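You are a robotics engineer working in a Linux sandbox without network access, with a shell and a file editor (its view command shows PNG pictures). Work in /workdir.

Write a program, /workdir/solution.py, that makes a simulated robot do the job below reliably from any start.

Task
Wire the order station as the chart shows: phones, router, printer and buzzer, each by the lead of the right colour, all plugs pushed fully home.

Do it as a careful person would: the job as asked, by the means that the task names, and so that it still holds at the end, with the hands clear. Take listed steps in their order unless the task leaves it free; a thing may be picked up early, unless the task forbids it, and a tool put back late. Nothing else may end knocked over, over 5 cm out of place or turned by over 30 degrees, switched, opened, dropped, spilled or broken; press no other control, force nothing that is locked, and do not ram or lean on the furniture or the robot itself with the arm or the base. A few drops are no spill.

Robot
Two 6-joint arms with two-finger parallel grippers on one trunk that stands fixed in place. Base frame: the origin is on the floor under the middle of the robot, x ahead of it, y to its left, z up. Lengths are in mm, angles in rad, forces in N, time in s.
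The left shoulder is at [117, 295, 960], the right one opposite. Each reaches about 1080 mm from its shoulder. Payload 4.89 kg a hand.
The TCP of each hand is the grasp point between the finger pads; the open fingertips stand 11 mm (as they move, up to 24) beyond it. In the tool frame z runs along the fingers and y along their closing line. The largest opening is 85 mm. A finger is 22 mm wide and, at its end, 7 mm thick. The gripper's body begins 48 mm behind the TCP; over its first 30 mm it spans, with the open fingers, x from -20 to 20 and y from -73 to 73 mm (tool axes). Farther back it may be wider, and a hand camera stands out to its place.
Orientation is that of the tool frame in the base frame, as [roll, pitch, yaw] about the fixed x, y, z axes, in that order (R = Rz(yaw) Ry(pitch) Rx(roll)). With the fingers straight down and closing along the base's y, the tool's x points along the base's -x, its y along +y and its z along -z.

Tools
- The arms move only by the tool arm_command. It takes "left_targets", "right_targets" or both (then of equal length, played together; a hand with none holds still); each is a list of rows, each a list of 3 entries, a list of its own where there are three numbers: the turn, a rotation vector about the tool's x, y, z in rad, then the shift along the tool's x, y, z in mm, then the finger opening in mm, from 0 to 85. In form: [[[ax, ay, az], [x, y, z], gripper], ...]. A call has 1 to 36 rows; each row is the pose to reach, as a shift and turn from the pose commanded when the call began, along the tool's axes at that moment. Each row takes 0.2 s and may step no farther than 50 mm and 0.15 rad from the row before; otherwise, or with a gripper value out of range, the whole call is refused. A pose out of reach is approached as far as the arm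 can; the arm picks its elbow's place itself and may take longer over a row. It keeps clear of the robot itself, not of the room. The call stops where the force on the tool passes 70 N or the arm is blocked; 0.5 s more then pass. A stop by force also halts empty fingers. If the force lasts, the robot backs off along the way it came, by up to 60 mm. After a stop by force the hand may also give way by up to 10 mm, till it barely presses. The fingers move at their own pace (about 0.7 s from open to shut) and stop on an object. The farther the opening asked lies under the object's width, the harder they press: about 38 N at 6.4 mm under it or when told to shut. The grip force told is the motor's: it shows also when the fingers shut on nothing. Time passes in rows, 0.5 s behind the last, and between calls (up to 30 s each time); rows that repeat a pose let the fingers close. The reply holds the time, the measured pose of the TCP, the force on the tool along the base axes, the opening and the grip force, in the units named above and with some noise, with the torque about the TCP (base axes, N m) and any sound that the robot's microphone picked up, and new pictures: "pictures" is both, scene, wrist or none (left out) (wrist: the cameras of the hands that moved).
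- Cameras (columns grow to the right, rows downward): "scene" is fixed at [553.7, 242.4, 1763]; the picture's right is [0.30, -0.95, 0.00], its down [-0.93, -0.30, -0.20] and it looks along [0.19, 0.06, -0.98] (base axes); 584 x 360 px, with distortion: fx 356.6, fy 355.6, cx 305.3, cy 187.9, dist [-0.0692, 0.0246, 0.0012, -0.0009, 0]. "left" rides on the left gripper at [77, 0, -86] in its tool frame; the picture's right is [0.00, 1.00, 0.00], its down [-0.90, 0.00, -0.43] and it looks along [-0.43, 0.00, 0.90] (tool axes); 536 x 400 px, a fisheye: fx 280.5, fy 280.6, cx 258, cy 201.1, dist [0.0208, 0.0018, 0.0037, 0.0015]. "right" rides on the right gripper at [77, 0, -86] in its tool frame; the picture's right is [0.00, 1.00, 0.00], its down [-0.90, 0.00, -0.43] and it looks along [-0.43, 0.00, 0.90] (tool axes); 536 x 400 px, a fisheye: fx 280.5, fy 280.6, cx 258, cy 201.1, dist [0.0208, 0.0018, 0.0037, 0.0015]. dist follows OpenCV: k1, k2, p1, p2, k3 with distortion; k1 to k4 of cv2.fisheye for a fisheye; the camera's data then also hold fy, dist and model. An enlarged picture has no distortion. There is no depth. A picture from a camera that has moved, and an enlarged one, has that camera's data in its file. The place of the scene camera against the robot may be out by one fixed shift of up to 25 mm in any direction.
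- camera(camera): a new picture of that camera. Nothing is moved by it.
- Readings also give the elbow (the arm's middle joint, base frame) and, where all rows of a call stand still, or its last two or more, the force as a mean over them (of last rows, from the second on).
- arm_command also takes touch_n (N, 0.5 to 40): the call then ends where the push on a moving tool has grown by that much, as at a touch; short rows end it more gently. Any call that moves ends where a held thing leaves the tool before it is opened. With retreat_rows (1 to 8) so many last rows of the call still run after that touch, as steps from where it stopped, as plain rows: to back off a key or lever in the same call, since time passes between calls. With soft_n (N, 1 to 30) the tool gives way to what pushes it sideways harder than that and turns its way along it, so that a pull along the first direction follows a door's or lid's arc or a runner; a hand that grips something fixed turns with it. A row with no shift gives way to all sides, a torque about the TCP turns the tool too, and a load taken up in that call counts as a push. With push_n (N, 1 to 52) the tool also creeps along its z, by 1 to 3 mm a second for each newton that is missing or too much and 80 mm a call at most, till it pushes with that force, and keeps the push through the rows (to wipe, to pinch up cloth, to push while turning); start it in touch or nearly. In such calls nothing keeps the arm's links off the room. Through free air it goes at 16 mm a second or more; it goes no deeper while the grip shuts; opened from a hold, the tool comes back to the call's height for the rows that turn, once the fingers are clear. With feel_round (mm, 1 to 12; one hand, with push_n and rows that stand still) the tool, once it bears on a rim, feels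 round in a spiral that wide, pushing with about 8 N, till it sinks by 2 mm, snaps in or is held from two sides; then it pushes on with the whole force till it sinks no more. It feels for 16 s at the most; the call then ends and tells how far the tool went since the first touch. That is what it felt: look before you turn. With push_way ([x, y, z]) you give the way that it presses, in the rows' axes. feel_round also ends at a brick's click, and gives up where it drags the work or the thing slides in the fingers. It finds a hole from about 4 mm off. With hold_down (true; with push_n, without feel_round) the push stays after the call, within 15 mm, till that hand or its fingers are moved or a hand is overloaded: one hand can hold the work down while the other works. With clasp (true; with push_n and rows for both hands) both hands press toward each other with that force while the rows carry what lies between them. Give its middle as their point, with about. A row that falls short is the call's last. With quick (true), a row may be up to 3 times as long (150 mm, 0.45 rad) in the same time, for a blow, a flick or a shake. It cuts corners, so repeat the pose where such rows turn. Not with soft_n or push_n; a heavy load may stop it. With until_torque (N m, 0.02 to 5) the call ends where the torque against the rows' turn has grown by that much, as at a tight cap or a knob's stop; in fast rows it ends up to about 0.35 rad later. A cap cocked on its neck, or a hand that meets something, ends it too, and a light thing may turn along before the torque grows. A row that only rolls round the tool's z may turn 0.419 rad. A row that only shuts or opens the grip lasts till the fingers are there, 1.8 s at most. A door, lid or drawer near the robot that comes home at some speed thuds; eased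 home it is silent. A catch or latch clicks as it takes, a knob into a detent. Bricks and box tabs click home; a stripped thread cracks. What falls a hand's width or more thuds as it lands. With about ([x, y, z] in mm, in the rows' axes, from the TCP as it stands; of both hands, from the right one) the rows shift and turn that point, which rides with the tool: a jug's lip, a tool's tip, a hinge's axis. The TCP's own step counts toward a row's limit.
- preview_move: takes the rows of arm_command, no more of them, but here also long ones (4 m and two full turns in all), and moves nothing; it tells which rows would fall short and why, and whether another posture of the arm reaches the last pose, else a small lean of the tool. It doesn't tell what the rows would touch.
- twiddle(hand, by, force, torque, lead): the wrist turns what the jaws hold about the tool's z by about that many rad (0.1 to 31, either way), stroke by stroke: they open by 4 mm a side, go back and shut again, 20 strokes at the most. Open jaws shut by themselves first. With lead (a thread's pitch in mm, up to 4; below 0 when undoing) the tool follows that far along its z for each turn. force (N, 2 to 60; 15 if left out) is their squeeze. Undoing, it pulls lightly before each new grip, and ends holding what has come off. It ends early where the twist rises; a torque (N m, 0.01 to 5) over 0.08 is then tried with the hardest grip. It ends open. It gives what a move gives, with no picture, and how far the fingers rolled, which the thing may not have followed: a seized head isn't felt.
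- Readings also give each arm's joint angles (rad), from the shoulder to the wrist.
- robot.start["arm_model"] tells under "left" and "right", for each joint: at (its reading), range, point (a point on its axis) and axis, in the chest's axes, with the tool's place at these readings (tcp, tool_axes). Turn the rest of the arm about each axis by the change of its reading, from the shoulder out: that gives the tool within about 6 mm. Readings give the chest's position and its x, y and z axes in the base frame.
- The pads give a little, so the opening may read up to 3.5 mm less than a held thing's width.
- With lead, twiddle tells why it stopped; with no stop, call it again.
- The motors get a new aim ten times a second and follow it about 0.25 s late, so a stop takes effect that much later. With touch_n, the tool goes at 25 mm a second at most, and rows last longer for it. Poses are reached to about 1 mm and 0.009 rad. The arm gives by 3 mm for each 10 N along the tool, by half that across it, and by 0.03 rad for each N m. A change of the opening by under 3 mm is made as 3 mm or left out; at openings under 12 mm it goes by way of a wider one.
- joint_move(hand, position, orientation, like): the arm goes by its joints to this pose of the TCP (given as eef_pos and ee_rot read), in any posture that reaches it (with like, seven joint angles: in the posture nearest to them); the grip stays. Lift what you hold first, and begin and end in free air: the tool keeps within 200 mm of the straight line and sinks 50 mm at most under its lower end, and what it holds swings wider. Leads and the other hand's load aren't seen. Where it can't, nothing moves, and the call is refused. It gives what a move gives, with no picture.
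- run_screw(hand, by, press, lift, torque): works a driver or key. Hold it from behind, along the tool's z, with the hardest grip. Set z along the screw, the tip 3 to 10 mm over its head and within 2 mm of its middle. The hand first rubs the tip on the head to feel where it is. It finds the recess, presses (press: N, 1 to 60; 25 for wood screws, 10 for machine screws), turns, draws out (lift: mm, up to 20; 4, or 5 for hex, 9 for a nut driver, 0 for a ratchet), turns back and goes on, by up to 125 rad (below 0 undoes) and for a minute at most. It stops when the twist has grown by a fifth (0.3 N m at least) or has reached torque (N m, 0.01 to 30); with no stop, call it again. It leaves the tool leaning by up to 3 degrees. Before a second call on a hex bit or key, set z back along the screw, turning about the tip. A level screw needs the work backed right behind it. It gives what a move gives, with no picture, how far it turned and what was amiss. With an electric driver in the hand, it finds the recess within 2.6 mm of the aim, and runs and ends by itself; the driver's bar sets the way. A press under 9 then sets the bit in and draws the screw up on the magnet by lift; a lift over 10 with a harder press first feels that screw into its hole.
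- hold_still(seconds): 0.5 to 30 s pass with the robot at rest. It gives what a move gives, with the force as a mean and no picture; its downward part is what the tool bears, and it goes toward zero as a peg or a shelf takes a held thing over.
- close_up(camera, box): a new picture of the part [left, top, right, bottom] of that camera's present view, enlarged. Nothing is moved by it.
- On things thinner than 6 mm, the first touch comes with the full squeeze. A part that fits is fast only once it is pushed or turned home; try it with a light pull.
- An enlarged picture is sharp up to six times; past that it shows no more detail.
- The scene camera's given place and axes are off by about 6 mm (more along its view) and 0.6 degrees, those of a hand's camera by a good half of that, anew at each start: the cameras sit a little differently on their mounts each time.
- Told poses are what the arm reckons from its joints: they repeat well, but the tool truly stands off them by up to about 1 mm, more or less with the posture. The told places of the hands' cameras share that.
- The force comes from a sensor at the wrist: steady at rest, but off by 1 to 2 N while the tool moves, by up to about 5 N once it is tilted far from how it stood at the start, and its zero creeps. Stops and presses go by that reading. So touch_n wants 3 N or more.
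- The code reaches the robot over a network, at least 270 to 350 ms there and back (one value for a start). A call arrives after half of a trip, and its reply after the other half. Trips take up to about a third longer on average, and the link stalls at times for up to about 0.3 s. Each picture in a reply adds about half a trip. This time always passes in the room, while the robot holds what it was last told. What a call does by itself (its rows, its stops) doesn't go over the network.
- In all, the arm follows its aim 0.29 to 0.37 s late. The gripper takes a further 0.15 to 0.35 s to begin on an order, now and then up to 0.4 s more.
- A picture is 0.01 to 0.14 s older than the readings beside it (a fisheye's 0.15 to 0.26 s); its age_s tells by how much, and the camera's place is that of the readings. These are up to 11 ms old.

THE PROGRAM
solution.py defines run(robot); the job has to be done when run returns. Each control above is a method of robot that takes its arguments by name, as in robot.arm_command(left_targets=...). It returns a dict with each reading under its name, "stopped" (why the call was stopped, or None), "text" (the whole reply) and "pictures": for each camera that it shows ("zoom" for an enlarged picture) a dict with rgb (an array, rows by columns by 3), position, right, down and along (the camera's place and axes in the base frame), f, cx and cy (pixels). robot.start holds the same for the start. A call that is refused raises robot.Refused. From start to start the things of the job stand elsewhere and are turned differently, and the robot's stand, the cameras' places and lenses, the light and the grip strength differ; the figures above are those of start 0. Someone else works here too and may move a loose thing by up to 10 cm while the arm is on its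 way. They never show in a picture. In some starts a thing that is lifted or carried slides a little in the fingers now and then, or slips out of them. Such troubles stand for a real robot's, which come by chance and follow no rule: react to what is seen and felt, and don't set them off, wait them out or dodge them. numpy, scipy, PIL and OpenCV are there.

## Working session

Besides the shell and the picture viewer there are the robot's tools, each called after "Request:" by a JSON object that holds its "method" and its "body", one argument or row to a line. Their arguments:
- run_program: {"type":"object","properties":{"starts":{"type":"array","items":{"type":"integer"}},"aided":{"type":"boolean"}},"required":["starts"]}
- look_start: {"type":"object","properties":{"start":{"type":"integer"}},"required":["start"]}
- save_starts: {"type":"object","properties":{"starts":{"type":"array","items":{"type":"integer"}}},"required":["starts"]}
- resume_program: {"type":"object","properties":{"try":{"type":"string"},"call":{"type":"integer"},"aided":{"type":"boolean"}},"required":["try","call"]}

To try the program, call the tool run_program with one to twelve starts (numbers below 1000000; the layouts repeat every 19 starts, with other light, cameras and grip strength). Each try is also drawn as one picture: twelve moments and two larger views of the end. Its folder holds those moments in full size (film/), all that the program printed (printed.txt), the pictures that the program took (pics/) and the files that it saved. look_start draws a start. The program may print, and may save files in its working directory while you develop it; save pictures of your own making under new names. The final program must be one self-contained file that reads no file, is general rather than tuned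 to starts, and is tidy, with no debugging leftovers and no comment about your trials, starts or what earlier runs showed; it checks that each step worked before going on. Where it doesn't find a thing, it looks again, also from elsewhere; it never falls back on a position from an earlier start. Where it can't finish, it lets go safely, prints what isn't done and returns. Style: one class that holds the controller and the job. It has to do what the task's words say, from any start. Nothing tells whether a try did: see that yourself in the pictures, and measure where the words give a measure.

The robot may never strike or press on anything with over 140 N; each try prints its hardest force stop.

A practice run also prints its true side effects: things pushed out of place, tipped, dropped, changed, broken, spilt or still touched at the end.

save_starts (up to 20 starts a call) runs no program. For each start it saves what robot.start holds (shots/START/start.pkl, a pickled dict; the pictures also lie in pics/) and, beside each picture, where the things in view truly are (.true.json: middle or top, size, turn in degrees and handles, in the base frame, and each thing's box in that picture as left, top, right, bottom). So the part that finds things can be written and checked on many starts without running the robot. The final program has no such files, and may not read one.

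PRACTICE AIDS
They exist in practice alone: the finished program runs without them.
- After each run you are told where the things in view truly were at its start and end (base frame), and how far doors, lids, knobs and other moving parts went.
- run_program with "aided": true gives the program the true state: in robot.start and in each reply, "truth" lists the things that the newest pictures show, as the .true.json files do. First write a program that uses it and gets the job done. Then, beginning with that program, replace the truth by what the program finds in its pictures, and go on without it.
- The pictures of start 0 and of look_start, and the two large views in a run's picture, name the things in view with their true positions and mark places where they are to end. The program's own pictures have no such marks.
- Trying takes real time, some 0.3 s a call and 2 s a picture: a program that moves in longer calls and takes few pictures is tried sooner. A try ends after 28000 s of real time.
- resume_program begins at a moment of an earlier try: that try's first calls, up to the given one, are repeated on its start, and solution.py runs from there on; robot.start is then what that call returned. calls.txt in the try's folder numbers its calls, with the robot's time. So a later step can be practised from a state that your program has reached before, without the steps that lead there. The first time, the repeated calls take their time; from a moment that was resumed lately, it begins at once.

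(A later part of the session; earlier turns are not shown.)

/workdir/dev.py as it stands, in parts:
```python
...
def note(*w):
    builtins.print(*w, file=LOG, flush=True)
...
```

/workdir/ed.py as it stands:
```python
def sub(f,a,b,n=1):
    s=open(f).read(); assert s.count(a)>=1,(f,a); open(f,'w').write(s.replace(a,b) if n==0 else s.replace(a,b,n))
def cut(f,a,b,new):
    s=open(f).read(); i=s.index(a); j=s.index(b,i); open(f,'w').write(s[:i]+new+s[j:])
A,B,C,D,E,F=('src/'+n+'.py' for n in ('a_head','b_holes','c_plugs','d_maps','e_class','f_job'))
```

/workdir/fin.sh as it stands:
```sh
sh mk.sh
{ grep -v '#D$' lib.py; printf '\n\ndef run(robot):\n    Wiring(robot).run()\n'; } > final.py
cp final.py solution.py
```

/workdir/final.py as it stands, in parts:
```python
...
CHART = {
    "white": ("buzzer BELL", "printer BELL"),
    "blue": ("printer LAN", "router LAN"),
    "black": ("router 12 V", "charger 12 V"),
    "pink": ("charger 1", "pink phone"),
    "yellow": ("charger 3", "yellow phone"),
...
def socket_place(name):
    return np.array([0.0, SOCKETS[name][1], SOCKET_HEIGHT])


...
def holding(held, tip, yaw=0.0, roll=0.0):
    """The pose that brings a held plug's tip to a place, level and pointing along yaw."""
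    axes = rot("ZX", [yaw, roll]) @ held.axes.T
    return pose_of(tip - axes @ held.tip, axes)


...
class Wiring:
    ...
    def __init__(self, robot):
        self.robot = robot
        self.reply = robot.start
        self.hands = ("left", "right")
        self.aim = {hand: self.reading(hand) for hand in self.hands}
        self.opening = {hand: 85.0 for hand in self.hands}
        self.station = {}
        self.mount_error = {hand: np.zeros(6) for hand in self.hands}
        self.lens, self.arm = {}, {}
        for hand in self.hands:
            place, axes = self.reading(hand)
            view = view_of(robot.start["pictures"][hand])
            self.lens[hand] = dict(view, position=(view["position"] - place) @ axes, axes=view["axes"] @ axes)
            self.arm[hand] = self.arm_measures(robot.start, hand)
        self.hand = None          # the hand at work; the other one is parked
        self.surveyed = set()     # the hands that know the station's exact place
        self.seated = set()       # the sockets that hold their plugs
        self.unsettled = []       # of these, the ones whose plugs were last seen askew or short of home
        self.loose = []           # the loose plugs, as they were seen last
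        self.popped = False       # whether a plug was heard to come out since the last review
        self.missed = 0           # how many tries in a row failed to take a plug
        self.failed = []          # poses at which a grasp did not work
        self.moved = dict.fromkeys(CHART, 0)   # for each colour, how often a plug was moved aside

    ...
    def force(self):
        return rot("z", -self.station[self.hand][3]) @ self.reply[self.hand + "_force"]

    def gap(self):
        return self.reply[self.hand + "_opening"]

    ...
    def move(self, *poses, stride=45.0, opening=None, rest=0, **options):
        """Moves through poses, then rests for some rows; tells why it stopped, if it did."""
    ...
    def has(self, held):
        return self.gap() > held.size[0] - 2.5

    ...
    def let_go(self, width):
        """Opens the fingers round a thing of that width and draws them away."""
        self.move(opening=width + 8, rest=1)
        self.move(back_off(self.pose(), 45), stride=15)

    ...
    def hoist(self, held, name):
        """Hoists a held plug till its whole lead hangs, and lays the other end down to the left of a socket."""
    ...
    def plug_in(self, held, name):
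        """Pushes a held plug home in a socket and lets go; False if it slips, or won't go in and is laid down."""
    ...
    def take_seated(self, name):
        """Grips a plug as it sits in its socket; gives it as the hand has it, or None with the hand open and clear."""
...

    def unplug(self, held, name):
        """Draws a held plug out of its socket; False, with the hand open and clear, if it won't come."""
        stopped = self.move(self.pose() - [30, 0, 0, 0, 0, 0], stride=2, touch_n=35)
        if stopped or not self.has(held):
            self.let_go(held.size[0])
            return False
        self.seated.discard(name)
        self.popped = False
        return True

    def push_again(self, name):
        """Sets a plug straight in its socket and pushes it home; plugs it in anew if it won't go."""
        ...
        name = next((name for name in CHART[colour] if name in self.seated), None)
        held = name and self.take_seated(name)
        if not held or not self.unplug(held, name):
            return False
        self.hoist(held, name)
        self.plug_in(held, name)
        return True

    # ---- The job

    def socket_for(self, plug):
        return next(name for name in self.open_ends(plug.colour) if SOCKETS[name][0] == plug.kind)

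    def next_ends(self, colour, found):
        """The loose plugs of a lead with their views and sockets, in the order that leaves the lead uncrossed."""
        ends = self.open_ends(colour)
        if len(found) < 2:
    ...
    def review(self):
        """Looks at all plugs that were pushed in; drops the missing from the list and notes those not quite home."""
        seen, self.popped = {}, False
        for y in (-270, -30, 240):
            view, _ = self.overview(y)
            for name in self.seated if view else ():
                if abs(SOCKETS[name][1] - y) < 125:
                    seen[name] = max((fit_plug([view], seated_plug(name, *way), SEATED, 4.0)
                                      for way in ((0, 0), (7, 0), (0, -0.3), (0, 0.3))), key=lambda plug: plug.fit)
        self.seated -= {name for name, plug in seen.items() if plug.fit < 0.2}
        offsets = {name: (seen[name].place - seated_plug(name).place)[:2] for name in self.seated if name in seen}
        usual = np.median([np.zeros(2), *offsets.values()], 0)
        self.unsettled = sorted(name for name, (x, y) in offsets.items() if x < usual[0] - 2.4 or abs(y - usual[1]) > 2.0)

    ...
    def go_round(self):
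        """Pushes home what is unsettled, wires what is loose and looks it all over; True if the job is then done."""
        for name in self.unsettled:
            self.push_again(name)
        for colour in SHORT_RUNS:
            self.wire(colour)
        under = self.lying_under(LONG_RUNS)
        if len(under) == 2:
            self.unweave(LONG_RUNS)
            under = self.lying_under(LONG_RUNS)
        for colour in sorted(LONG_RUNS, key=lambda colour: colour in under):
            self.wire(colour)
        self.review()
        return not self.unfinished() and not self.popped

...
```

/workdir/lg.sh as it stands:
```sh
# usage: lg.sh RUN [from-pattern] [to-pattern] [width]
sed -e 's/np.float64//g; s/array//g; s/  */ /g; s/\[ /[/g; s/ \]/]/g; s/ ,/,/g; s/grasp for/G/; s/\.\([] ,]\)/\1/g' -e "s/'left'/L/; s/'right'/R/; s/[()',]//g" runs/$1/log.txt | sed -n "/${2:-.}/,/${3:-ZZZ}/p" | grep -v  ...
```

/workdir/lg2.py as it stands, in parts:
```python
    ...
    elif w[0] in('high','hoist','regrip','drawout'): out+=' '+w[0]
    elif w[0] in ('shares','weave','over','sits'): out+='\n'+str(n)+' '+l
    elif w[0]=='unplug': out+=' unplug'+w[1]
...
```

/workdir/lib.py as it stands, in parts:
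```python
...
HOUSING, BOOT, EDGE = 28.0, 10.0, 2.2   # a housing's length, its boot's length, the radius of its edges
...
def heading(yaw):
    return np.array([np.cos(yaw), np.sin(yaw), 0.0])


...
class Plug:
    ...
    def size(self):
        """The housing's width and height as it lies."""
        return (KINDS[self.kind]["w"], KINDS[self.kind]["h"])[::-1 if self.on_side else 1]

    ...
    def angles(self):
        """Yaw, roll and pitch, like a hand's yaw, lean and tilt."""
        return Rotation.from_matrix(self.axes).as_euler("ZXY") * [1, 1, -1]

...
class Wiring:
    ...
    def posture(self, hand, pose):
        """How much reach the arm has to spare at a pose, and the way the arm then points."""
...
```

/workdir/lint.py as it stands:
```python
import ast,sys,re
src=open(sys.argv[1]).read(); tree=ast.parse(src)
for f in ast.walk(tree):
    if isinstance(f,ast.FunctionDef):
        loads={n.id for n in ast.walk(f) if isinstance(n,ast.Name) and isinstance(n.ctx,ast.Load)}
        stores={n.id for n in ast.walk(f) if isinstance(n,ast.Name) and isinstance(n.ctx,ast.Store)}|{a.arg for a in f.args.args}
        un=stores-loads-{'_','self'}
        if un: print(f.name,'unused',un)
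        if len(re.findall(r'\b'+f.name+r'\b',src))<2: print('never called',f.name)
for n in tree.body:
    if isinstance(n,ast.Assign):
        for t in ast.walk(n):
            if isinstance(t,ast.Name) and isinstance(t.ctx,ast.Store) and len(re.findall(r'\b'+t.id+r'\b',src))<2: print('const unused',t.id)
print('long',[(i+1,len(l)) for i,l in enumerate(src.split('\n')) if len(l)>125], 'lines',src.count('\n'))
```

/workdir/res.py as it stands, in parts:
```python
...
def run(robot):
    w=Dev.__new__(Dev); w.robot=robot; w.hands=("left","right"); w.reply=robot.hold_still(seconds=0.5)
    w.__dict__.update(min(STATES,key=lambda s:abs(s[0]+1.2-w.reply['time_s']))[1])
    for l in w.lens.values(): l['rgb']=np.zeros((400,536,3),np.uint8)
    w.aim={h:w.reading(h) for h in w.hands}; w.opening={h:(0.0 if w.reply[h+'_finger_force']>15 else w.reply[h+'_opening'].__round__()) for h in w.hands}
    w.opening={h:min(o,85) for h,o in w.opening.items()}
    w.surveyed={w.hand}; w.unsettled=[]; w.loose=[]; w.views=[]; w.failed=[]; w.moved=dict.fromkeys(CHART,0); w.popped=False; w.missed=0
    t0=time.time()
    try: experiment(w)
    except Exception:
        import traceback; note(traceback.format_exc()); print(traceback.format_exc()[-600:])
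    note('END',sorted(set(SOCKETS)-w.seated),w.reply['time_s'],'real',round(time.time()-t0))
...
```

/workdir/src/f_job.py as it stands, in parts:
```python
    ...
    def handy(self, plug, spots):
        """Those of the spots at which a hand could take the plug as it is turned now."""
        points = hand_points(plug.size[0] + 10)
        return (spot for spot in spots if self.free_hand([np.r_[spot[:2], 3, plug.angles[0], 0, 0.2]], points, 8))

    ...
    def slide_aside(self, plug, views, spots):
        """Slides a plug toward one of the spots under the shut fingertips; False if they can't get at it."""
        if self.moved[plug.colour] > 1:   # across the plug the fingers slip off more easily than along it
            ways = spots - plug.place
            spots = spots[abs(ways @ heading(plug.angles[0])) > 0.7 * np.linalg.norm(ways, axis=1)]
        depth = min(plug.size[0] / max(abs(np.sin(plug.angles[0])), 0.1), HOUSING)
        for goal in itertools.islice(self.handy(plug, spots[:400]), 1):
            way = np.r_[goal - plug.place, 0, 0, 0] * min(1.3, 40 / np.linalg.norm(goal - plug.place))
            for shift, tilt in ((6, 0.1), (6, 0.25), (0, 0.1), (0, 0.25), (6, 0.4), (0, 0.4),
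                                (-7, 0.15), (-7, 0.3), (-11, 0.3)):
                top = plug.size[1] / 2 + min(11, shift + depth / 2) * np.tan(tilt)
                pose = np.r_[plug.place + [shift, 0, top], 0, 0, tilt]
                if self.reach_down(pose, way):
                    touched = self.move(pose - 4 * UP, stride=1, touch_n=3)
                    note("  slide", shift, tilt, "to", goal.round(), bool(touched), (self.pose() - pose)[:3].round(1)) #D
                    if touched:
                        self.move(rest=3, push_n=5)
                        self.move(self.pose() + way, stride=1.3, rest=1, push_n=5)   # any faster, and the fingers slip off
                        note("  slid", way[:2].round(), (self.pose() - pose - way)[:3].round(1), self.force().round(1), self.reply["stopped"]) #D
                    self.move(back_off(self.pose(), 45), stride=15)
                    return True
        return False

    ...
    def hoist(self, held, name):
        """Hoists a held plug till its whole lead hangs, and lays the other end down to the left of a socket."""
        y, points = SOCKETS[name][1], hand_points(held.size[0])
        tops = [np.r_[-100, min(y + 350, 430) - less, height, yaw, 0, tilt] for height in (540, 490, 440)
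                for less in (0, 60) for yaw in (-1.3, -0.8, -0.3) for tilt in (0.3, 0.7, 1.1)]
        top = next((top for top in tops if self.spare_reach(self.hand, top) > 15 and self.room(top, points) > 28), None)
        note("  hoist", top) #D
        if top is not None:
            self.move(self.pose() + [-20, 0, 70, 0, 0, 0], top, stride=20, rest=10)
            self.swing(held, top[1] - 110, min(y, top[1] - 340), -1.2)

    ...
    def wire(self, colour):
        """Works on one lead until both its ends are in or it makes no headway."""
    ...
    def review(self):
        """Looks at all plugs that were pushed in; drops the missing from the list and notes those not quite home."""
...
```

View /workdir/v/a.png

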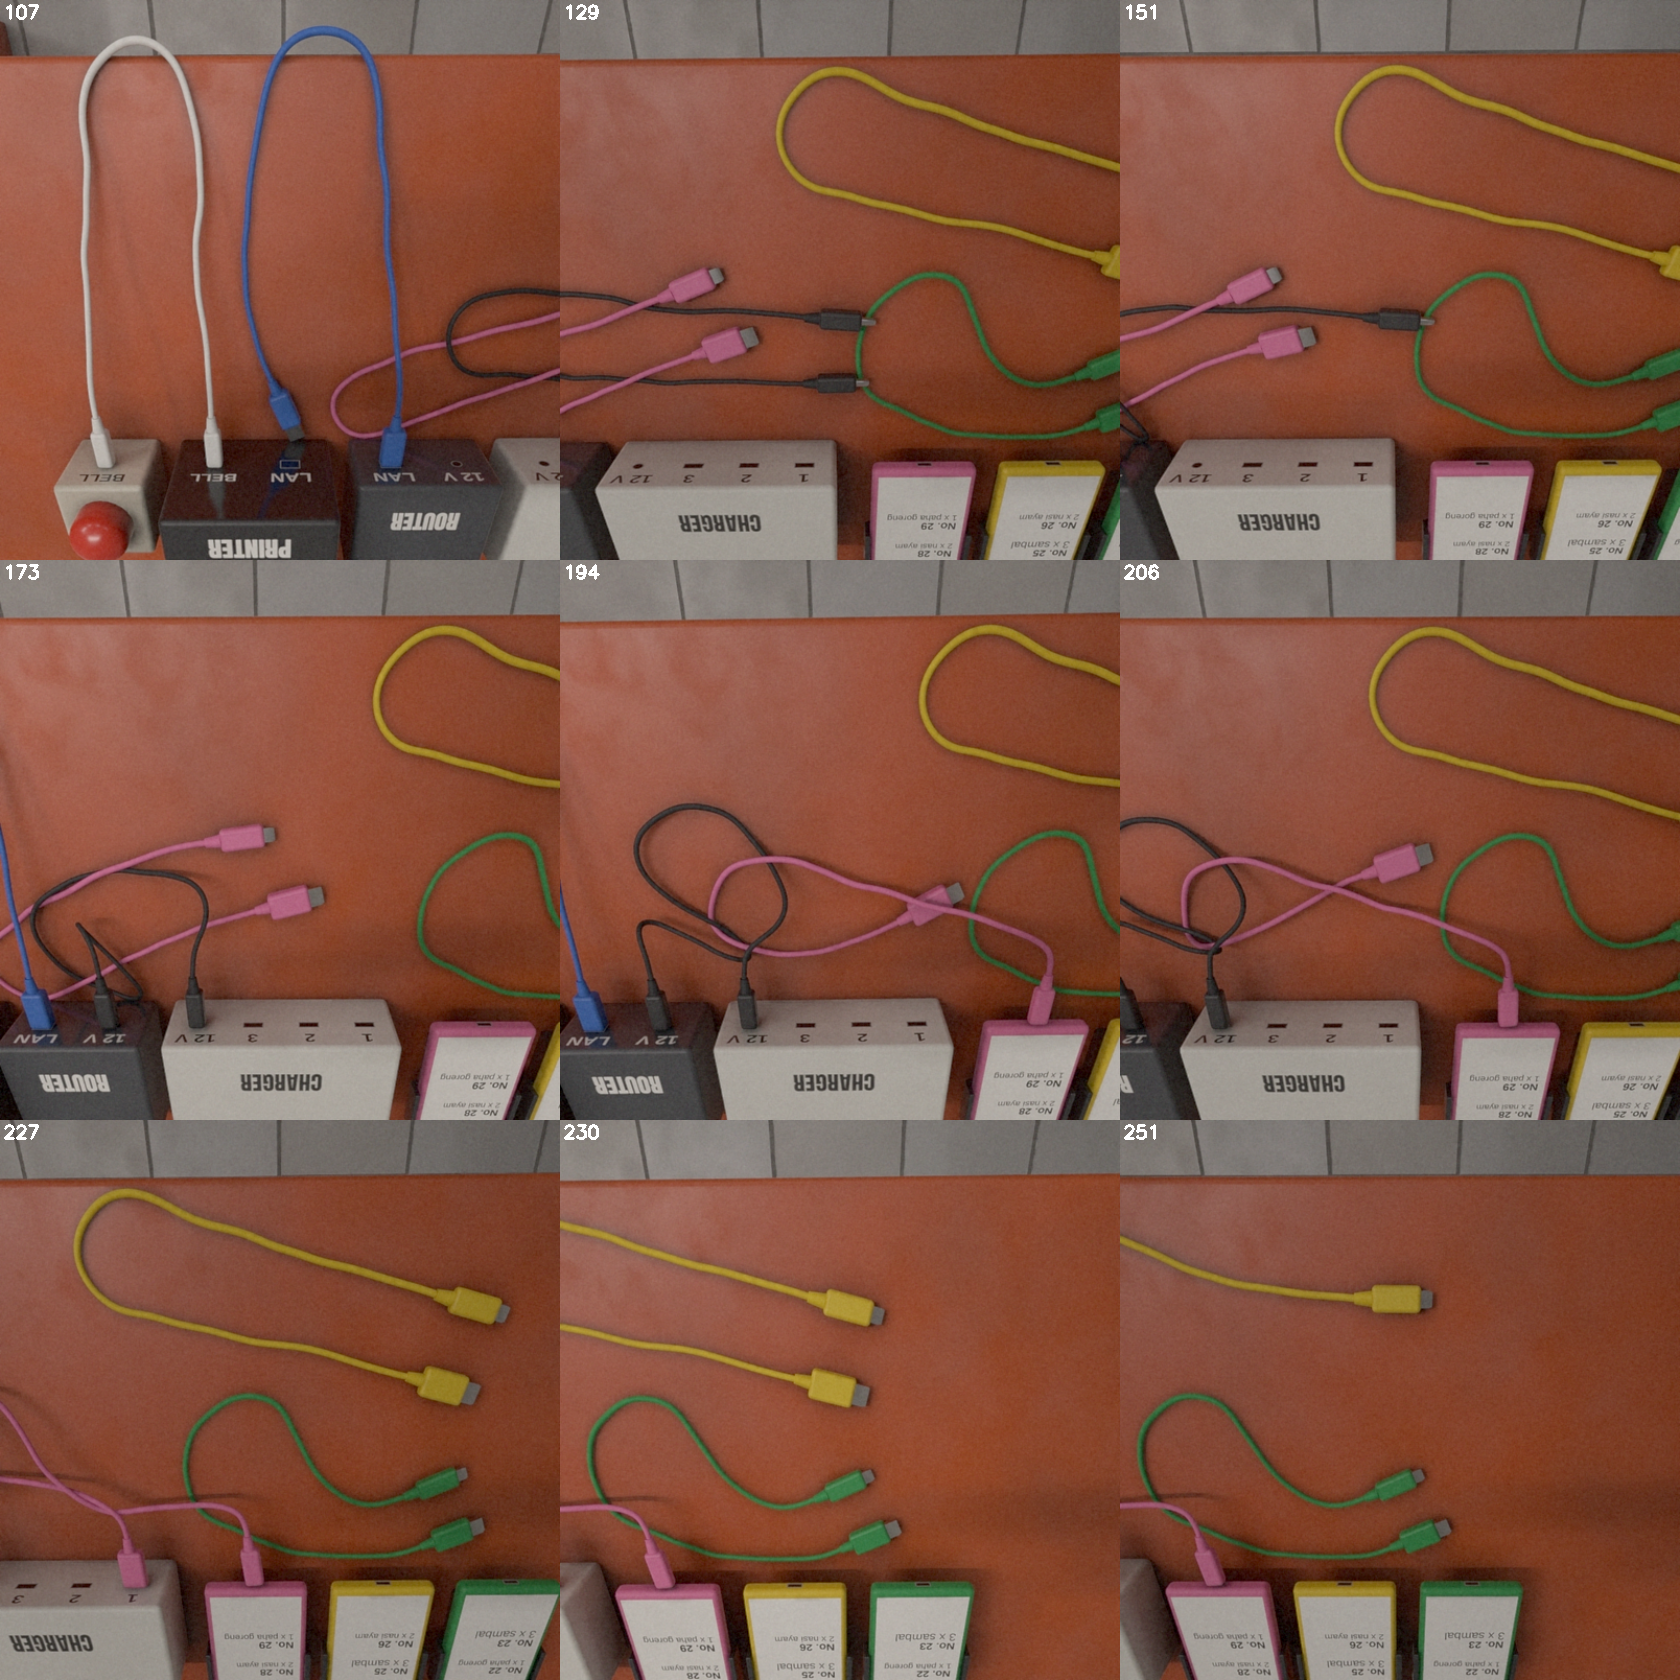

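```bash
cd /workdir && python3 - <<'E'
from ed import *
sub(F,'''        depth = min(plug.size[0] / max(abs(np.sin(plug.angles[0])), 0.1), HOUSING)
        for goal in itertools.islice(self.handy(plug, spots[:400]), 1):
            way = np.r_[goal - plug.place, 0, 0, 0] * min(1.3, 40 / np.linalg.norm(goal - plug.place))
            for shift, tilt in ((6, 0.1), (6, 0.25), (0, 0.1), (0, 0.25), (6, 0.4), (0, 0.4),
                                (-7, 0.15), (-7, 0.3), (-11, 0.3)):
                top = plug.size[1] / 2 + min(11, shift + depth / 2) * np.tan(tilt)
                pose = np.r_[plug.place + [shift, 0, top], 0, 0, tilt]
''','''        outward = self.posture(self.hand, np.r_[plug.place, 0, 0, 0])[1]   # turned that way, the hand reaches farther
        holds = ((6, 0.1), (6, 0.25), (0, 0.1), (0, 0.25), (6, 0.4), (0, 0.4), (-7, 0.15), (-7, 0.3), (-11, 0.3))
        for goal in itertools.islice(self.handy(plug, spots[:400]), 1):
            way = np.r_[goal - plug.place, 0, 0, 0] * min(1.3, 40 / np.linalg.norm(goal - plug.place))
            for yaw, (shift, tilt) in itertools.product((0, outward / 2, outward), holds):
                depth = min(plug.size[0] / max(abs(np.sin(plug.angles[0] - yaw)), 0.1), HOUSING)
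                top = plug.size[1] / 2 + min(11, shift + depth / 2) * np.tan(tilt)
                pose = np.r_[plug.place + shift * heading(yaw) + [0, 0, top], yaw, 0, tilt]
''')
sub(F,"for yaw in (-1.3, -0.8, -0.3) for tilt in (0.3, 0.7, 1.1)]","for yaw in (-1.3, -0.8, -0.3, 0.2, 0.7) for tilt in (0.3, 0.7, 1.1)]")
E
cat > e11.py <<'E'
def experiment(w):
    w.opening[w.hand]=85
    w.wire('green')
    w.review()
E
python3 res.py e11.py 023_start90 63; python3 res.py e11.py 023_start90 73; python3 res.py e11.py 023_start90 63 023_start90 73; grep -n "def push_again" -A16 src/f_job.py
```

```text
023_start90 call 222 time 483.0
023_start90 call 261 time 569.2
023_start90 call 222 time 483.0
023_start90 call 261 time 569.2
452:    def push_again(self, name):
453-        """Sets a plug straight in its socket and pushes it home; plugs it in anew if it won't go."""
454-        held, hole = self.take_seated(name), socket_place(name)
455-        if held is None:
456-            return
457-        self.move(holding(held, hole + [in_room(held, self.pose()).tip[0] - 1, 0, 0]), stride=1.5, rest=1)
458-        self.press(held, hole, 24)
459-        if self.press(held, hole, 16)[0] > KINDS[held.kind]["pin"][0] - 2:
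460-            self.let_go(held.size[0])
461-        elif self.unplug(held, name):
462-            self.plug_in(held, name)
463-
464-    def lay_anew(self, colour):
465-        """Unplugs a half wired lead, hoists it, lays its other end on the open counter and plugs it in again."""
466-        name = next((name for name in CHART[colour] if name in self.seated), None)
467-        held = name and self.take_seated(name)
468-        if not held or not self.unplug(held, name):
```

Request:
{"method": "resume_program", "body": {
  "try": "023_start90",
  "call": 222
}}

```text
start 90: the program ran to its end; ended at 697 s after 92 calls; force stops 0; side effects: none; picture: runs/030_start90/film.png
truly, at the start (base frame, mm): green lead middle [888.0, -226.0, 742.0]; green plug middle [1002.0, -167.0, 745.0], turned -53.0 degrees; green plug middle [975.0, -133.0, 744.0], turned -53.0 degrees; yellow lead middle [683.0, -187.0, 742.0]; yellow plug middle [806.0, -146.0, 745.0], turned -62.0 degrees; yellow plug middle [784.0, -108.0, 744.0], turned -62.0 degrees; pink lead middle [597.0, -488.0, 742.0]; pink plug middle [689.0, -395.0, 745.0], turned -29.0 degrees; pink plug middle [650.0, -375.0, 745.0], turned -29.0 degrees; black lead middle [608.0, -346.0, 742.0]; black plug middle [738.0, -353.0, 746.0], turned -79.0 degrees; black plug middle [729.0, -310.0, 746.0], turned -79.0 degrees; blue lead middle [386.0, -648.0, 742.0]; blue plug middle [501.0, -585.0, 746.0], turned -52.0 degrees; blue plug middle [474.0, -550.0, 746.0], turned -52.0 degrees; white lead middle [323.0, -601.0, 742.0]
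truly, at the end (base frame, mm): green lead middle [757.0, -239.0, 760.0]; green plug middle [718.0, -414.0, 780.0], turned -135.0 degrees; green plug middle [937.0, -193.0, 780.0], turned -135.0 degrees; yellow lead middle [659.0, -275.0, 752.0]; yellow plug middle [690.0, -442.0, 780.0], turned -135.0 degrees; yellow plug middle [811.0, -167.0, 744.0], turned -64.0 degrees; pink lead middle [696.0, -262.0, 754.0]; pink plug middle [747.0, -385.0, 780.0], turned -135.0 degrees; pink plug middle [807.0, -324.0, 780.0], turned -135.0 degrees; black lead middle [562.0, -396.0, 758.0]; black plug middle [617.0, -515.0, 780.0], turned -135.0 degrees; black plug middle [662.0, -470.0, 780.0], turned -135.0 degrees; blue lead middle [473.0, -483.0, 758.0]; blue plug middle [534.0, -601.0, 780.0], turned -135.0 degrees; blue plug middle [585.0, -550.0, 780.0], turned -135.0 degrees; white lead middle [381.0, -574.0, 759.0]
```

```bash
cd /workdir && python3 lg2.py 030_start90 | cut -c1-220; grep -n "slid" runs/030_start90/log.txt
```

```text
2 gre usb-c(-31,402,4;82°.91) usb-a(13,396,5;81°.91) G- slide(6,0.4)>-83,411
4 gre usb-a(-23,403,5;83°.67) usb-c(-38,403,4;83°.63) G15.97 slide(0,0.25)>-73,363
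6 gre usb-c(-65,382,4;84°.93) usb-a(-23,402,5;86°.90) G- slide(0,0.25)>-52,362
8 gre usb-c(-65,382,4;84°.92) usb-a(-30,391,5;92°.92) G6.1 GL5.02 GL2.43 g lay[-30 391]
11 gre usb-c(-65,382,4;84°.93) usb-a(-32,385,5;94°.91) G5.77 G3.62 g high OK
16 gre usb-c(-69,376,4;63°.90) G1.87 G0.26 g OK
23 review router 12 V:2.2,0.2/0.39
END [yellow phone] 696.4 real 470
4:  slide 6 0.4 to [-83. 411.   5.] True [-1.   1.2  0.1]
5:  slid [-40.   6.] [ 4.5  2.5 -0.1] [4.7 0.3 7.8] None
9:  slide 0 0.25 to [-73. 363.   5.] True [-1.3  0.1 -0.3]
10:  slid [-31. -25.] [ 1.3  1.9 -1. ] [2.  2.3 6.2] None
14:  slide 0 0.25 to [-52. 362.   5.] True [-0.6  0.5  0.6]
15:  slid [-24. -32.] [ 0.9  2.5 -5.7] [-1.2  1.1  5.1] None
```

```bash
cd /workdir && ls runs | tail -32 | tr '\n' ' '; for r in runs/024* runs/025* runs/026* runs/027*; do echo $r; python3 lg2.py $(basename $r) | cut -c1-200 | tail -8; done; grep -h "^\[.*review\|^review" runs/028_*/log.txt | sed 's/np.float64//g' | python3 -c "
import sys,re,numpy as np
for l in sys.stdin:
    o=re.findall(r\"'([^']+)', \[(\S+), (\S+)\]\",l); y=np.array([float(a[2]) for a in o]); y-=np.median(np.r_[0,y]); i=np.argsort(-abs(y))[:2]; print([(o[k][0],round(float(y[k]),1)) for k in i])
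"
```

```text
023_start91 023_start93 023_start94 024_start107 025_start107 026_start107 027_start76 028_start112 028_start113 028_start126 028_start77 028_start78 028_start81 028_start82 028_start83 028_start86 028_start87 028_start95 028_start98 029_start103 029_start104 029_start108 029_start109 029_start110 029_start114 029_start117 029_start131 029_start132 029_start145 029_start92 029_start99 030_start90 runs/024_start107
8 gre usb-c(-86,365,4;77°.80) usb-a(-45,355,5;82°.69) G1.49 G0.24 g OK
14 yel usb-a(-130,402,5;104°.87) G0.0 G0.0 g OK
20 gre usb-a(-46,337,5;83°.62) G- slide(0,0.25)>-91,342
22 gre usb-a(-54,339,5;86°.77) G- slide(6,0.1)>-89,344
24 gre usb-a(-63,340,5;87°.78) G- slide(6,0.1)>-93,345
26 gre usb-a(-71,341,5;89°.77) G1.41 G1.24 g OK
34 review router 12 V:2.4,-0.2/0.38 green phone:-3.7,-8.9/0.59
END [] 644.8 real 576
runs/025_start107
STOPPED stopped in row 1 left hand: the force on the tool passed its limit at 77 N the readings are from after the stop; the commanded pose is now the
SHORT stopped in row 1 left hand: the force on the tool passed its limit at 77 N the readings are from after the stop; the commanded pose is now the m GRIP0.0/9.0f4
31 gre usb-c(-127,167,4;37°.90) G5.75 GL5.17 GL3.85 g lay[-127 188]
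34 gre usb-c(-128,187,4;37°.89) G0.27 G0.1 g
STOPPED pop [-88. 329. 55. -0. -0. 0.] OK
STOPPED pop [-25. 328. 80. -0. -0. 0.]
42 review router 12 V:2.2,-0.4/0.35 charger 3:0.0,0.0/0.0 charger 2:-0.7,4.0/0.76 yellow phone:-1.5,-0.8/0.04
END [charger 3 yellow phone] 700.0 real 988
runs/026_start107
4 over green [-102. 312.] [-131. 404.] [[-141.72149108 365.25108344 4.11448457]] GL0.68 GL0.0 g lay[-142 365]
6 weave [charger 2 126 [-70. 231.] charger 3 222 [-80. 188.]] G0.41 G0.35 g OK
11 weave [charger 2 229 [-120. 139.]] G0.56 G0.24 g OK
16 shares [yellow phone 0 green phone 159]
17 yel usb-c(-177,369,4;91°.90) G1.09 G0.1 g OK
22 gre usb-c(-141,352,4;77°.83) G1.48 G0.24 g OK
29 review router 12 V:2.6,-0.6/0.39
END [] 623.3 real 440
runs/027_start76

3 review router 12 V:0.4,-0.3/0.32 pink phone:-3.1,-5.7/0.69
5 sits pink phone usb-c [-16.1 139.8 38.2] [21. -2. 6.] 0.87 regrip
STOPPED pop [-23. 146. 37. 0. 0. 0.] OK
8 review router 12 V:0.3,0.2/0.29
11 review router 12 V:0.7,-0.0/0.31
END [] 720.0 real 128
[('charger 2', 0.5), ('buzzer BELL', 0.3)]
[('charger 12 V', 0.5), ('charger 2', 0.4)]
[('yellow phone', -0.4), ('charger 12 V', 0.3)]
[('charger 1', 2.2), ('yellow phone', -1.0)]
[('buzzer BELL', -0.8), ('yellow phone', -0.8)]
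[('router 12 V', -0.3), ('yellow phone', 0.3)]
[('charger 12 V', 0.7), ('buzzer BELL', -0.6)]
[('charger 2', 1.0), ('charger 1', 0.7)]
[('router LAN', 0.2), ('printer LAN', 0.2)]
[('charger 12 V', 0.7), ('charger 2', 0.6)]
[('buzzer BELL', -0.8), ('printer BELL', -0.5)]
[('charger 12 V', 0.8), ('charger 1', 0.7)]
[('buzzer BELL', -0.5), ('charger 2', 0.5)]
```

```bash
cd /workdir && python3 - <<'E'
from ed import *
cut(F,"    def unplug(self, held, name):","    # ---- The job",'''    def unplug(self, name):
        """Draws a plug out of its socket; gives it as the hand has it, or None with the hand open and clear."""
        held = self.take_seated(name)
        if held is None:
            return None
        stopped = self.move(self.pose() - [30, 0, 0, 0, 0, 0], stride=2, touch_n=35)
        note("  unplug", bool(stopped), self.pose().round(1), self.gap(), self.reply["text"][-60:].replace("\\n", " ")) #D
        if stopped or not self.has(held):
            self.let_go(held.size[0])
            return None
        self.seated.discard(name)
        self.popped = False
        return held

    def plug_anew(self, name, lean):
        """Unplugs a plug that isn't quite home, draws slack against the way it leans and plugs it in again."""
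        held = self.unplug(name)
        if held:
            out = holding(held, socket_place(name) + [-65, 0, 18])
            self.move(out, out - [0, np.clip(50 * lean, -70, 70), 0, 0, 0, 0], stride=5, touch_n=4)
            note("  slack", round(lean, 1), self.pose().round(), self.force().round(1), self.reply["stopped"]) #D
            self.plug_in(held, name)

    def lay_anew(self, colour):
        """Unplugs a half wired lead, hoists it, lays its other end on the open counter and plugs it in again."""
        name = next((name for name in CHART[colour] if name in self.seated), None)
        held = name and self.unplug(name)
        if held:
            self.hoist(held, name)
            self.plug_in(held, name)
        return bool(held)

''')
sub(F,"self.unsettled = sorted(name for name, (x, y) in offsets.items() if x < usual[0] - 2.4 or abs(y - usual[1]) > 2.0)",
"self.unsettled = {name: y - usual[1] for name, (x, y) in sorted(offsets.items())\n                          if x < usual[0] - 2.4 or abs(y - usual[1]) > 1.4}")
sub(F,'''        """Pushes home what is unsettled, wires what is loose and looks it all over; True if the job is then done."""
        for name in self.unsettled:
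            self.push_again(name)
''','''        """Plugs in anew what is unsettled, wires what is loose and looks it all over; True if the job is then done."""
        for name, lean in self.unsettled.items():
            self.plug_anew(name, lean)
''')
sub(E,"        self.unsettled = []       # of these, the ones whose plugs were last seen askew or short of home\n","        self.unsettled = {}       # of these, the ones last seen askew or short of home, each with its sideways lean\n")
sub('res.py',"w.unsettled=[]","w.unsettled={}")
sub('lg2.py',"('shares','weave','over','sits')","('shares','weave','over','sits','slack')")
E
grep -n "unsettled\|push_again\|unplug(" src/*.py | cut -c1-160; sh fin.sh; python3 lint.py final.py; sh mk.sh
```

```text
src/e_class.py:74:        self.unsettled = {}       # of these, the ones last seen askew or short of home, each with its sideways lean
src/f_job.py:441:    def unplug(self, name):
src/f_job.py:457:        held = self.unplug(name)
src/f_job.py:467:        held = name and self.unplug(name)
src/f_job.py:629:        self.unsettled = {name: y - usual[1] for name, (x, y) in sorted(offsets.items())
src/f_job.py:648:        """Plugs in anew what is unsettled, wires what is loose and looks it all over; True if the job is then done."""
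src/f_job.py:649:        for name, lean in self.unsettled.items():
src/f_job.py:664:        return [name for name in SOCKETS if name not in self.seated or name in self.unsettled]
never called __init__
push_aside unused {'views'}
slide_aside unused {'views'}
long [] lines 1531
```

Request:
{"method": "run_program", "body": {
  "starts": [114,133,152,171,128,147]
}}

```text
start 114: the program ran to its end; ended at 680 s after 295 calls; force stops 0; side effects: none; picture: runs/031_start114/film.png
truly, at the start (base frame, mm): green lead middle [765.0, 518.0, 742.0]; green plug middle [795.0, 638.0, 745.0], turned 24.0 degrees; green plug middle [755.0, 619.0, 744.0], turned 24.0 degrees; yellow lead middle [639.0, 493.0, 742.0]; yellow plug middle [691.0, 611.0, 745.0], turned -14.0 degrees; yellow plug middle [648.0, 621.0, 744.0], turned -14.0 degrees; pink lead middle [762.0, 224.0, 743.0]; pink plug middle [739.0, 352.0, 745.0], turned 18.0 degrees; pink plug middle [701.0, 335.0, 745.0], turned 20.0 degrees; black lead middle [739.0, 303.0, 743.0]; black plug middle [767.0, 428.0, 746.0], turned 1.0 degrees; black plug middle [723.0, 431.0, 746.0], turned -4.0 degrees; blue lead middle [725.0, -25.0, 742.0]; blue plug middle [774.0, 96.0, 746.0], turned -12.0 degrees; blue plug middle [731.0, 105.0, 746.0], turned -12.0 degrees; white lead middle [639.0, -2.0, 742.0]
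truly, at the end (base frame, mm): green lead middle [706.0, 523.0, 758.0]; green plug middle [800.0, 365.0, 780.0], turned -90.0 degrees; green plug middle [799.0, 675.0, 780.0], turned -90.0 degrees; yellow lead middle [693.0, 454.0, 758.0]; yellow plug middle [800.0, 325.0, 780.0], turned -90.0 degrees; yellow plug middle [799.0, 583.0, 780.0], turned -90.0 degrees; pink lead middle [725.0, 372.0, 759.0]; pink plug middle [801.0, 405.0, 780.0], turned -90.0 degrees; pink plug middle [799.0, 490.0, 780.0], turned -86.0 degrees; black lead middle [721.0, 273.0, 757.0]; black plug middle [801.0, 222.0, 780.0], turned -90.0 degrees; black plug middle [801.0, 285.0, 780.0], turned -90.0 degrees; blue lead middle [676.0, 143.0, 758.0]; blue plug middle [802.0, 102.0, 780.0], turned -90.0 degrees; blue plug middle [802.0, 174.0, 780.0], turned -90.0 degrees; white lead middle [676.0, 14.0, 759.0]
All twelve plugs are home.

start 133: the program ran to its end; ended at 706 s after 307 calls; force stops 0; side effects: none; picture: runs/031_start133/film.png
truly, at the start (base frame, mm): green lead middle [765.0, 518.0, 742.0]; green plug middle [795.0, 638.0, 745.0], turned 24.0 degrees; green plug middle [755.0, 619.0, 744.0], turned 24.0 degrees; yellow lead middle [639.0, 493.0, 742.0]; yellow plug middle [691.0, 611.0, 745.0], turned -14.0 degrees; yellow plug middle [648.0, 621.0, 744.0], turned -14.0 degrees; pink lead middle [762.0, 224.0, 743.0]; pink plug middle [739.0, 352.0, 745.0], turned 18.0 degrees; pink plug middle [701.0, 335.0, 745.0], turned 20.0 degrees; black lead middle [739.0, 303.0, 743.0]; black plug middle [767.0, 428.0, 746.0], turned 1.0 degrees; black plug middle [723.0, 431.0, 746.0], turned -4.0 degrees; blue lead middle [725.0,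 -25.0, 742.0]; blue plug middle [774.0, 96.0, 746.0], turned -12.0 degrees; blue plug middle [731.0, 105.0, 746.0], turned -12.0 degrees; white lead middle [639.0, -2.0, 742.0]
truly, at the end (base frame, mm): green lead middle [706.0, 523.0, 758.0]; green plug middle [800.0, 365.0, 780.0], turned -90.0 degrees; green plug middle [799.0, 675.0, 780.0], turned -90.0 degrees; yellow lead middle [693.0, 454.0, 757.0]; yellow plug middle [800.0, 325.0, 780.0], turned -90.0 degrees; yellow plug middle [799.0, 583.0, 780.0], turned -90.0 degrees; pink lead middle [723.0, 375.0, 759.0]; pink plug middle [800.0, 405.0, 780.0], turned -90.0 degrees; pink plug middle [799.0, 491.0, 780.0], turned -90.0 degrees; black lead middle [720.0, 276.0, 757.0]; black plug middle [801.0, 222.0, 780.0], turned -90.0 degrees; black plug middle [801.0, 285.0, 780.0], turned -90.0 degrees; blue lead middle [676.0, 143.0, 758.0]; blue plug middle [803.0, 102.0, 780.0], turned -90.0 degrees; blue plug middle [803.0, 174.0, 780.0], turned -90.0 degrees; white lead middle [676.0, 14.0, 759.0]
All twelve plugs are home.

start 152: the program ran to its end; ended at 757 s after 327 calls; force stops 0; side effects: none; picture: runs/031_start152/film.png
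truly, at the start (base frame, mm): green lead middle [765.0, 518.0, 742.0]; green plug middle [795.0, 638.0, 745.0], turned 24.0 degrees; green plug middle [755.0, 619.0, 744.0], turned 24.0 degrees; yellow lead middle [639.0, 493.0, 742.0]; yellow plug middle [691.0, 611.0, 745.0], turned -14.0 degrees; yellow plug middle [648.0, 621.0, 744.0], turned -14.0 degrees; pink lead middle [762.0, 224.0, 743.0]; pink plug middle [739.0, 352.0, 745.0], turned 18.0 degrees; pink plug middle [701.0, 335.0, 745.0], turned 20.0 degrees; black lead middle [739.0, 303.0, 743.0]; black plug middle [767.0, 428.0, 746.0], turned 1.0 degrees; black plug middle [723.0, 431.0, 746.0], turned -4.0 degrees; blue lead middle [725.0, -25.0, 742.0]; blue plug middle [774.0, 96.0, 746.0], turned -12.0 degrees; blue plug middle [731.0, 105.0, 746.0], turned -12.0 degrees; white lead middle [639.0, -2.0, 742.0]
truly, at the end (base frame, mm): green lead middle [706.0, 522.0, 758.0]; green plug middle [800.0, 365.0, 780.0], turned -90.0 degrees; green plug middle [799.0, 675.0, 780.0], turned -90.0 degrees; yellow lead middle [693.0, 453.0, 759.0]; yellow plug middle [800.0, 325.0, 780.0], turned -90.0 degrees; yellow plug middle [799.0, 583.0, 780.0], turned -90.0 degrees; pink lead middle [739.0, 373.0, 763.0]; pink plug middle [801.0, 405.0, 780.0], turned -90.0 degrees; pink plug middle [799.0, 491.0, 780.0], turned -90.0 degrees; black lead middle [722.0, 278.0, 757.0]; black plug middle [801.0, 222.0, 780.0], turned -90.0 degrees; black plug middle [801.0, 285.0, 780.0], turned -90.0 degrees; blue lead middle [676.0, 143.0, 758.0]; blue plug middle [802.0, 102.0, 780.0], turned -90.0 degrees; blue plug middle [802.0, 174.0, 780.0], turned -90.0 degrees; white lead middle [676.0, 14.0,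 759.0]
All twelve plugs are home.

start 171: the program ran to its end; ended at 726 s after 307 calls; force stops 0; side effects: none; picture: runs/031_start171/film.png
truly, at the start (base frame, mm): green lead middle [765.0, 518.0, 742.0]; green plug middle [795.0, 638.0, 745.0], turned 24.0 degrees; green plug middle [755.0, 619.0, 744.0], turned 24.0 degrees; yellow lead middle [639.0, 493.0, 742.0]; yellow plug middle [691.0, 611.0, 745.0], turned -14.0 degrees; yellow plug middle [648.0, 621.0, 744.0], turned -14.0 degrees; pink lead middle [762.0, 224.0, 743.0]; pink plug middle [739.0, 352.0, 745.0], turned 18.0 degrees; pink plug middle [701.0, 335.0, 745.0], turned 20.0 degrees; black lead middle [739.0, 303.0, 743.0]; black plug middle [767.0, 428.0, 746.0], turned 1.0 degrees; black plug middle [723.0, 431.0, 746.0], turned -4.0 degrees; blue lead middle [725.0, -25.0, 742.0]; blue plug middle [774.0, 96.0, 746.0], turned -12.0 degrees; blue plug middle [731.0, 105.0, 746.0], turned -12.0 degrees; white lead middle [639.0, -2.0, 742.0]
truly, at the end (base frame, mm): green lead middle [706.0, 524.0, 758.0]; green plug middle [800.0, 365.0, 780.0], turned -90.0 degrees; green plug middle [799.0, 675.0, 780.0], turned -90.0 degrees; yellow lead middle [693.0, 454.0, 758.0]; yellow plug middle [801.0, 325.0, 780.0], turned -90.0 degrees; yellow plug middle [799.0, 583.0, 780.0], turned -90.0 degrees; pink lead middle [737.0, 373.0, 763.0]; pink plug middle [800.0, 405.0, 780.0], turned -90.0 degrees; pink plug middle [799.0, 491.0, 780.0], turned -90.0 degrees; black lead middle [723.0, 278.0, 757.0]; black plug middle [801.0, 222.0, 780.0], turned -91.0 degrees; black plug middle [801.0, 285.0, 780.0], turned -90.0 degrees; blue lead middle [676.0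, 143.0, 758.0]; blue plug middle [802.0, 102.0, 780.0], turned -90.0 degrees; blue plug middle [803.0, 174.0, 780.0], turned -90.0 degrees; white lead middle [676.0, 14.0, 759.0]
All twelve plugs are home.

start 128: the program ran to its end; ended at 726 s after 317 calls; force stops 0; side effects: none; picture: runs/031_start128/film.png
truly, at the start (base frame, mm): green lead middle [888.0, -226.0, 742.0]; green plug middle [1002.0, -167.0, 745.0], turned -53.0 degrees; green plug middle [975.0, -133.0, 744.0], turned -53.0 degrees; yellow lead middle [683.0, -187.0, 742.0]; yellow plug middle [806.0, -146.0, 745.0], turned -62.0 degrees; yellow plug middle [784.0, -108.0, 744.0], turned -62.0 degrees; pink lead middle [597.0, -488.0, 742.0]; pink plug middle [689.0, -395.0, 745.0], turned -29.0 degrees; pink plug middle [650.0, -375.0, 745.0], turned -29.0 degrees; black lead middle [608.0, -346.0, 742.0]; black plug middle [738.0, -353.0, 746.0], turned -79.0 degrees; black plug middle [729.0, -310.0, 746.0], turned -79.0 degrees; blue lead middle [386.0, -648.0, 742.0]; blue plug middle [501.0, -585.0, 746.0], turned -52.0 degrees; blue plug middle [474.0, -550.0, 746.0], turned -52.0 degrees; white lead middle [323.0, -601.0, 742.0]
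truly, at the end (base frame, mm): green lead middle [758.0, -238.0, 762.0]; green plug middle [718.0, -413.0, 779.0], turned -135.0 degrees; green plug middle [937.0, -193.0, 780.0], turned -135.0 degrees; yellow lead middle [705.0, -275.0, 760.0]; yellow plug middle [690.0, -442.0, 780.0], turned -135.0 degrees; yellow plug middle [872.0, -259.0, 780.0], turned -135.0 degrees; pink lead middle [696.0, -262.0, 755.0]; pink plug middle [747.0, -385.0, 780.0], turned -135.0 degrees; pink plug middle [807.0, -324.0, 780.0], turned -135.0 degrees; black lead middle [561.0, -396.0, 759.0]; black plug middle [617.0, -515.0, 780.0], turned -135.0 degrees; black plug middle [662.0, -470.0, 780.0], turned -135.0 degrees; blue lead middle [473.0, -483.0, 758.0]; blue plug middle [534.0, -601.0, 780.0], turned -135.0 degrees; blue plug middle [585.0, -550.0, 780.0], turned -135.0 degrees; white lead middle [382.0, -574.0, 759.0]
All twelve plugs are home.

start 147: the program ran to its end; ended at 1924 s after 858 calls; force stops 0; side effects: none; picture: runs/031_start147/film.png
truly, at the start (base frame, mm): green lead middle [888.0, -226.0, 742.0]; green plug middle [1002.0, -167.0, 745.0], turned -53.0 degrees; green plug middle [975.0, -133.0, 744.0], turned -53.0 degrees; yellow lead middle [683.0, -187.0, 742.0]; yellow plug middle [806.0, -146.0, 745.0], turned -62.0 degrees; yellow plug middle [784.0, -108.0, 744.0], turned -62.0 degrees; pink lead middle [597.0, -488.0, 742.0]; pink plug middle [689.0, -395.0, 745.0], turned -29.0 degrees; pink plug middle [650.0, -375.0, 745.0], turned -29.0 degrees; black lead middle [608.0, -346.0, 742.0]; black plug middle [738.0, -353.0, 746.0], turned -79.0 degrees; black plug middle [729.0, -310.0, 746.0],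 turned -79.0 degrees; blue lead middle [386.0, -648.0, 742.0]; blue plug middle [501.0, -585.0, 746.0], turned -52.0 degrees; blue plug middle [474.0, -550.0, 746.0], turned -52.0 degrees; white lead middle [323.0, -601.0, 742.0]
truly, at the end (base frame, mm): green lead middle [761.0, -237.0, 762.0]; green plug middle [718.0, -413.0, 780.0], turned -135.0 degrees; green plug middle [936.0, -193.0, 780.0], turned -135.0 degrees; yellow lead middle [748.0, -323.0, 797.0]; yellow plug middle [689.0, -442.0, 781.0], turned -134.0 degrees; yellow plug middle [871.0, -259.0, 780.0], turned -135.0 degrees; pink lead middle [694.0, -267.0, 752.0]; pink plug middle [747.0, -385.0, 780.0], turned -135.0 degrees; pink plug middle [806.0, -324.0, 780.0], turned -135.0 degrees; black lead middle [561.0, -396.0, 758.0]; black plug middle [617.0, -515.0, 780.0], turned -135.0 degrees; black plug middle [662.0, -470.0, 780.0], turned -135.0 degrees; blue lead middle [473.0, -482.0, 758.0]; blue plug middle [534.0, -601.0, 780.0], turned -135.0 degrees; blue plug middle [585.0, -550.0, 780.0], turned -135.0 degrees; white lead middle [381.0, -574.0, 759.0]
All twelve plugs are home.
```

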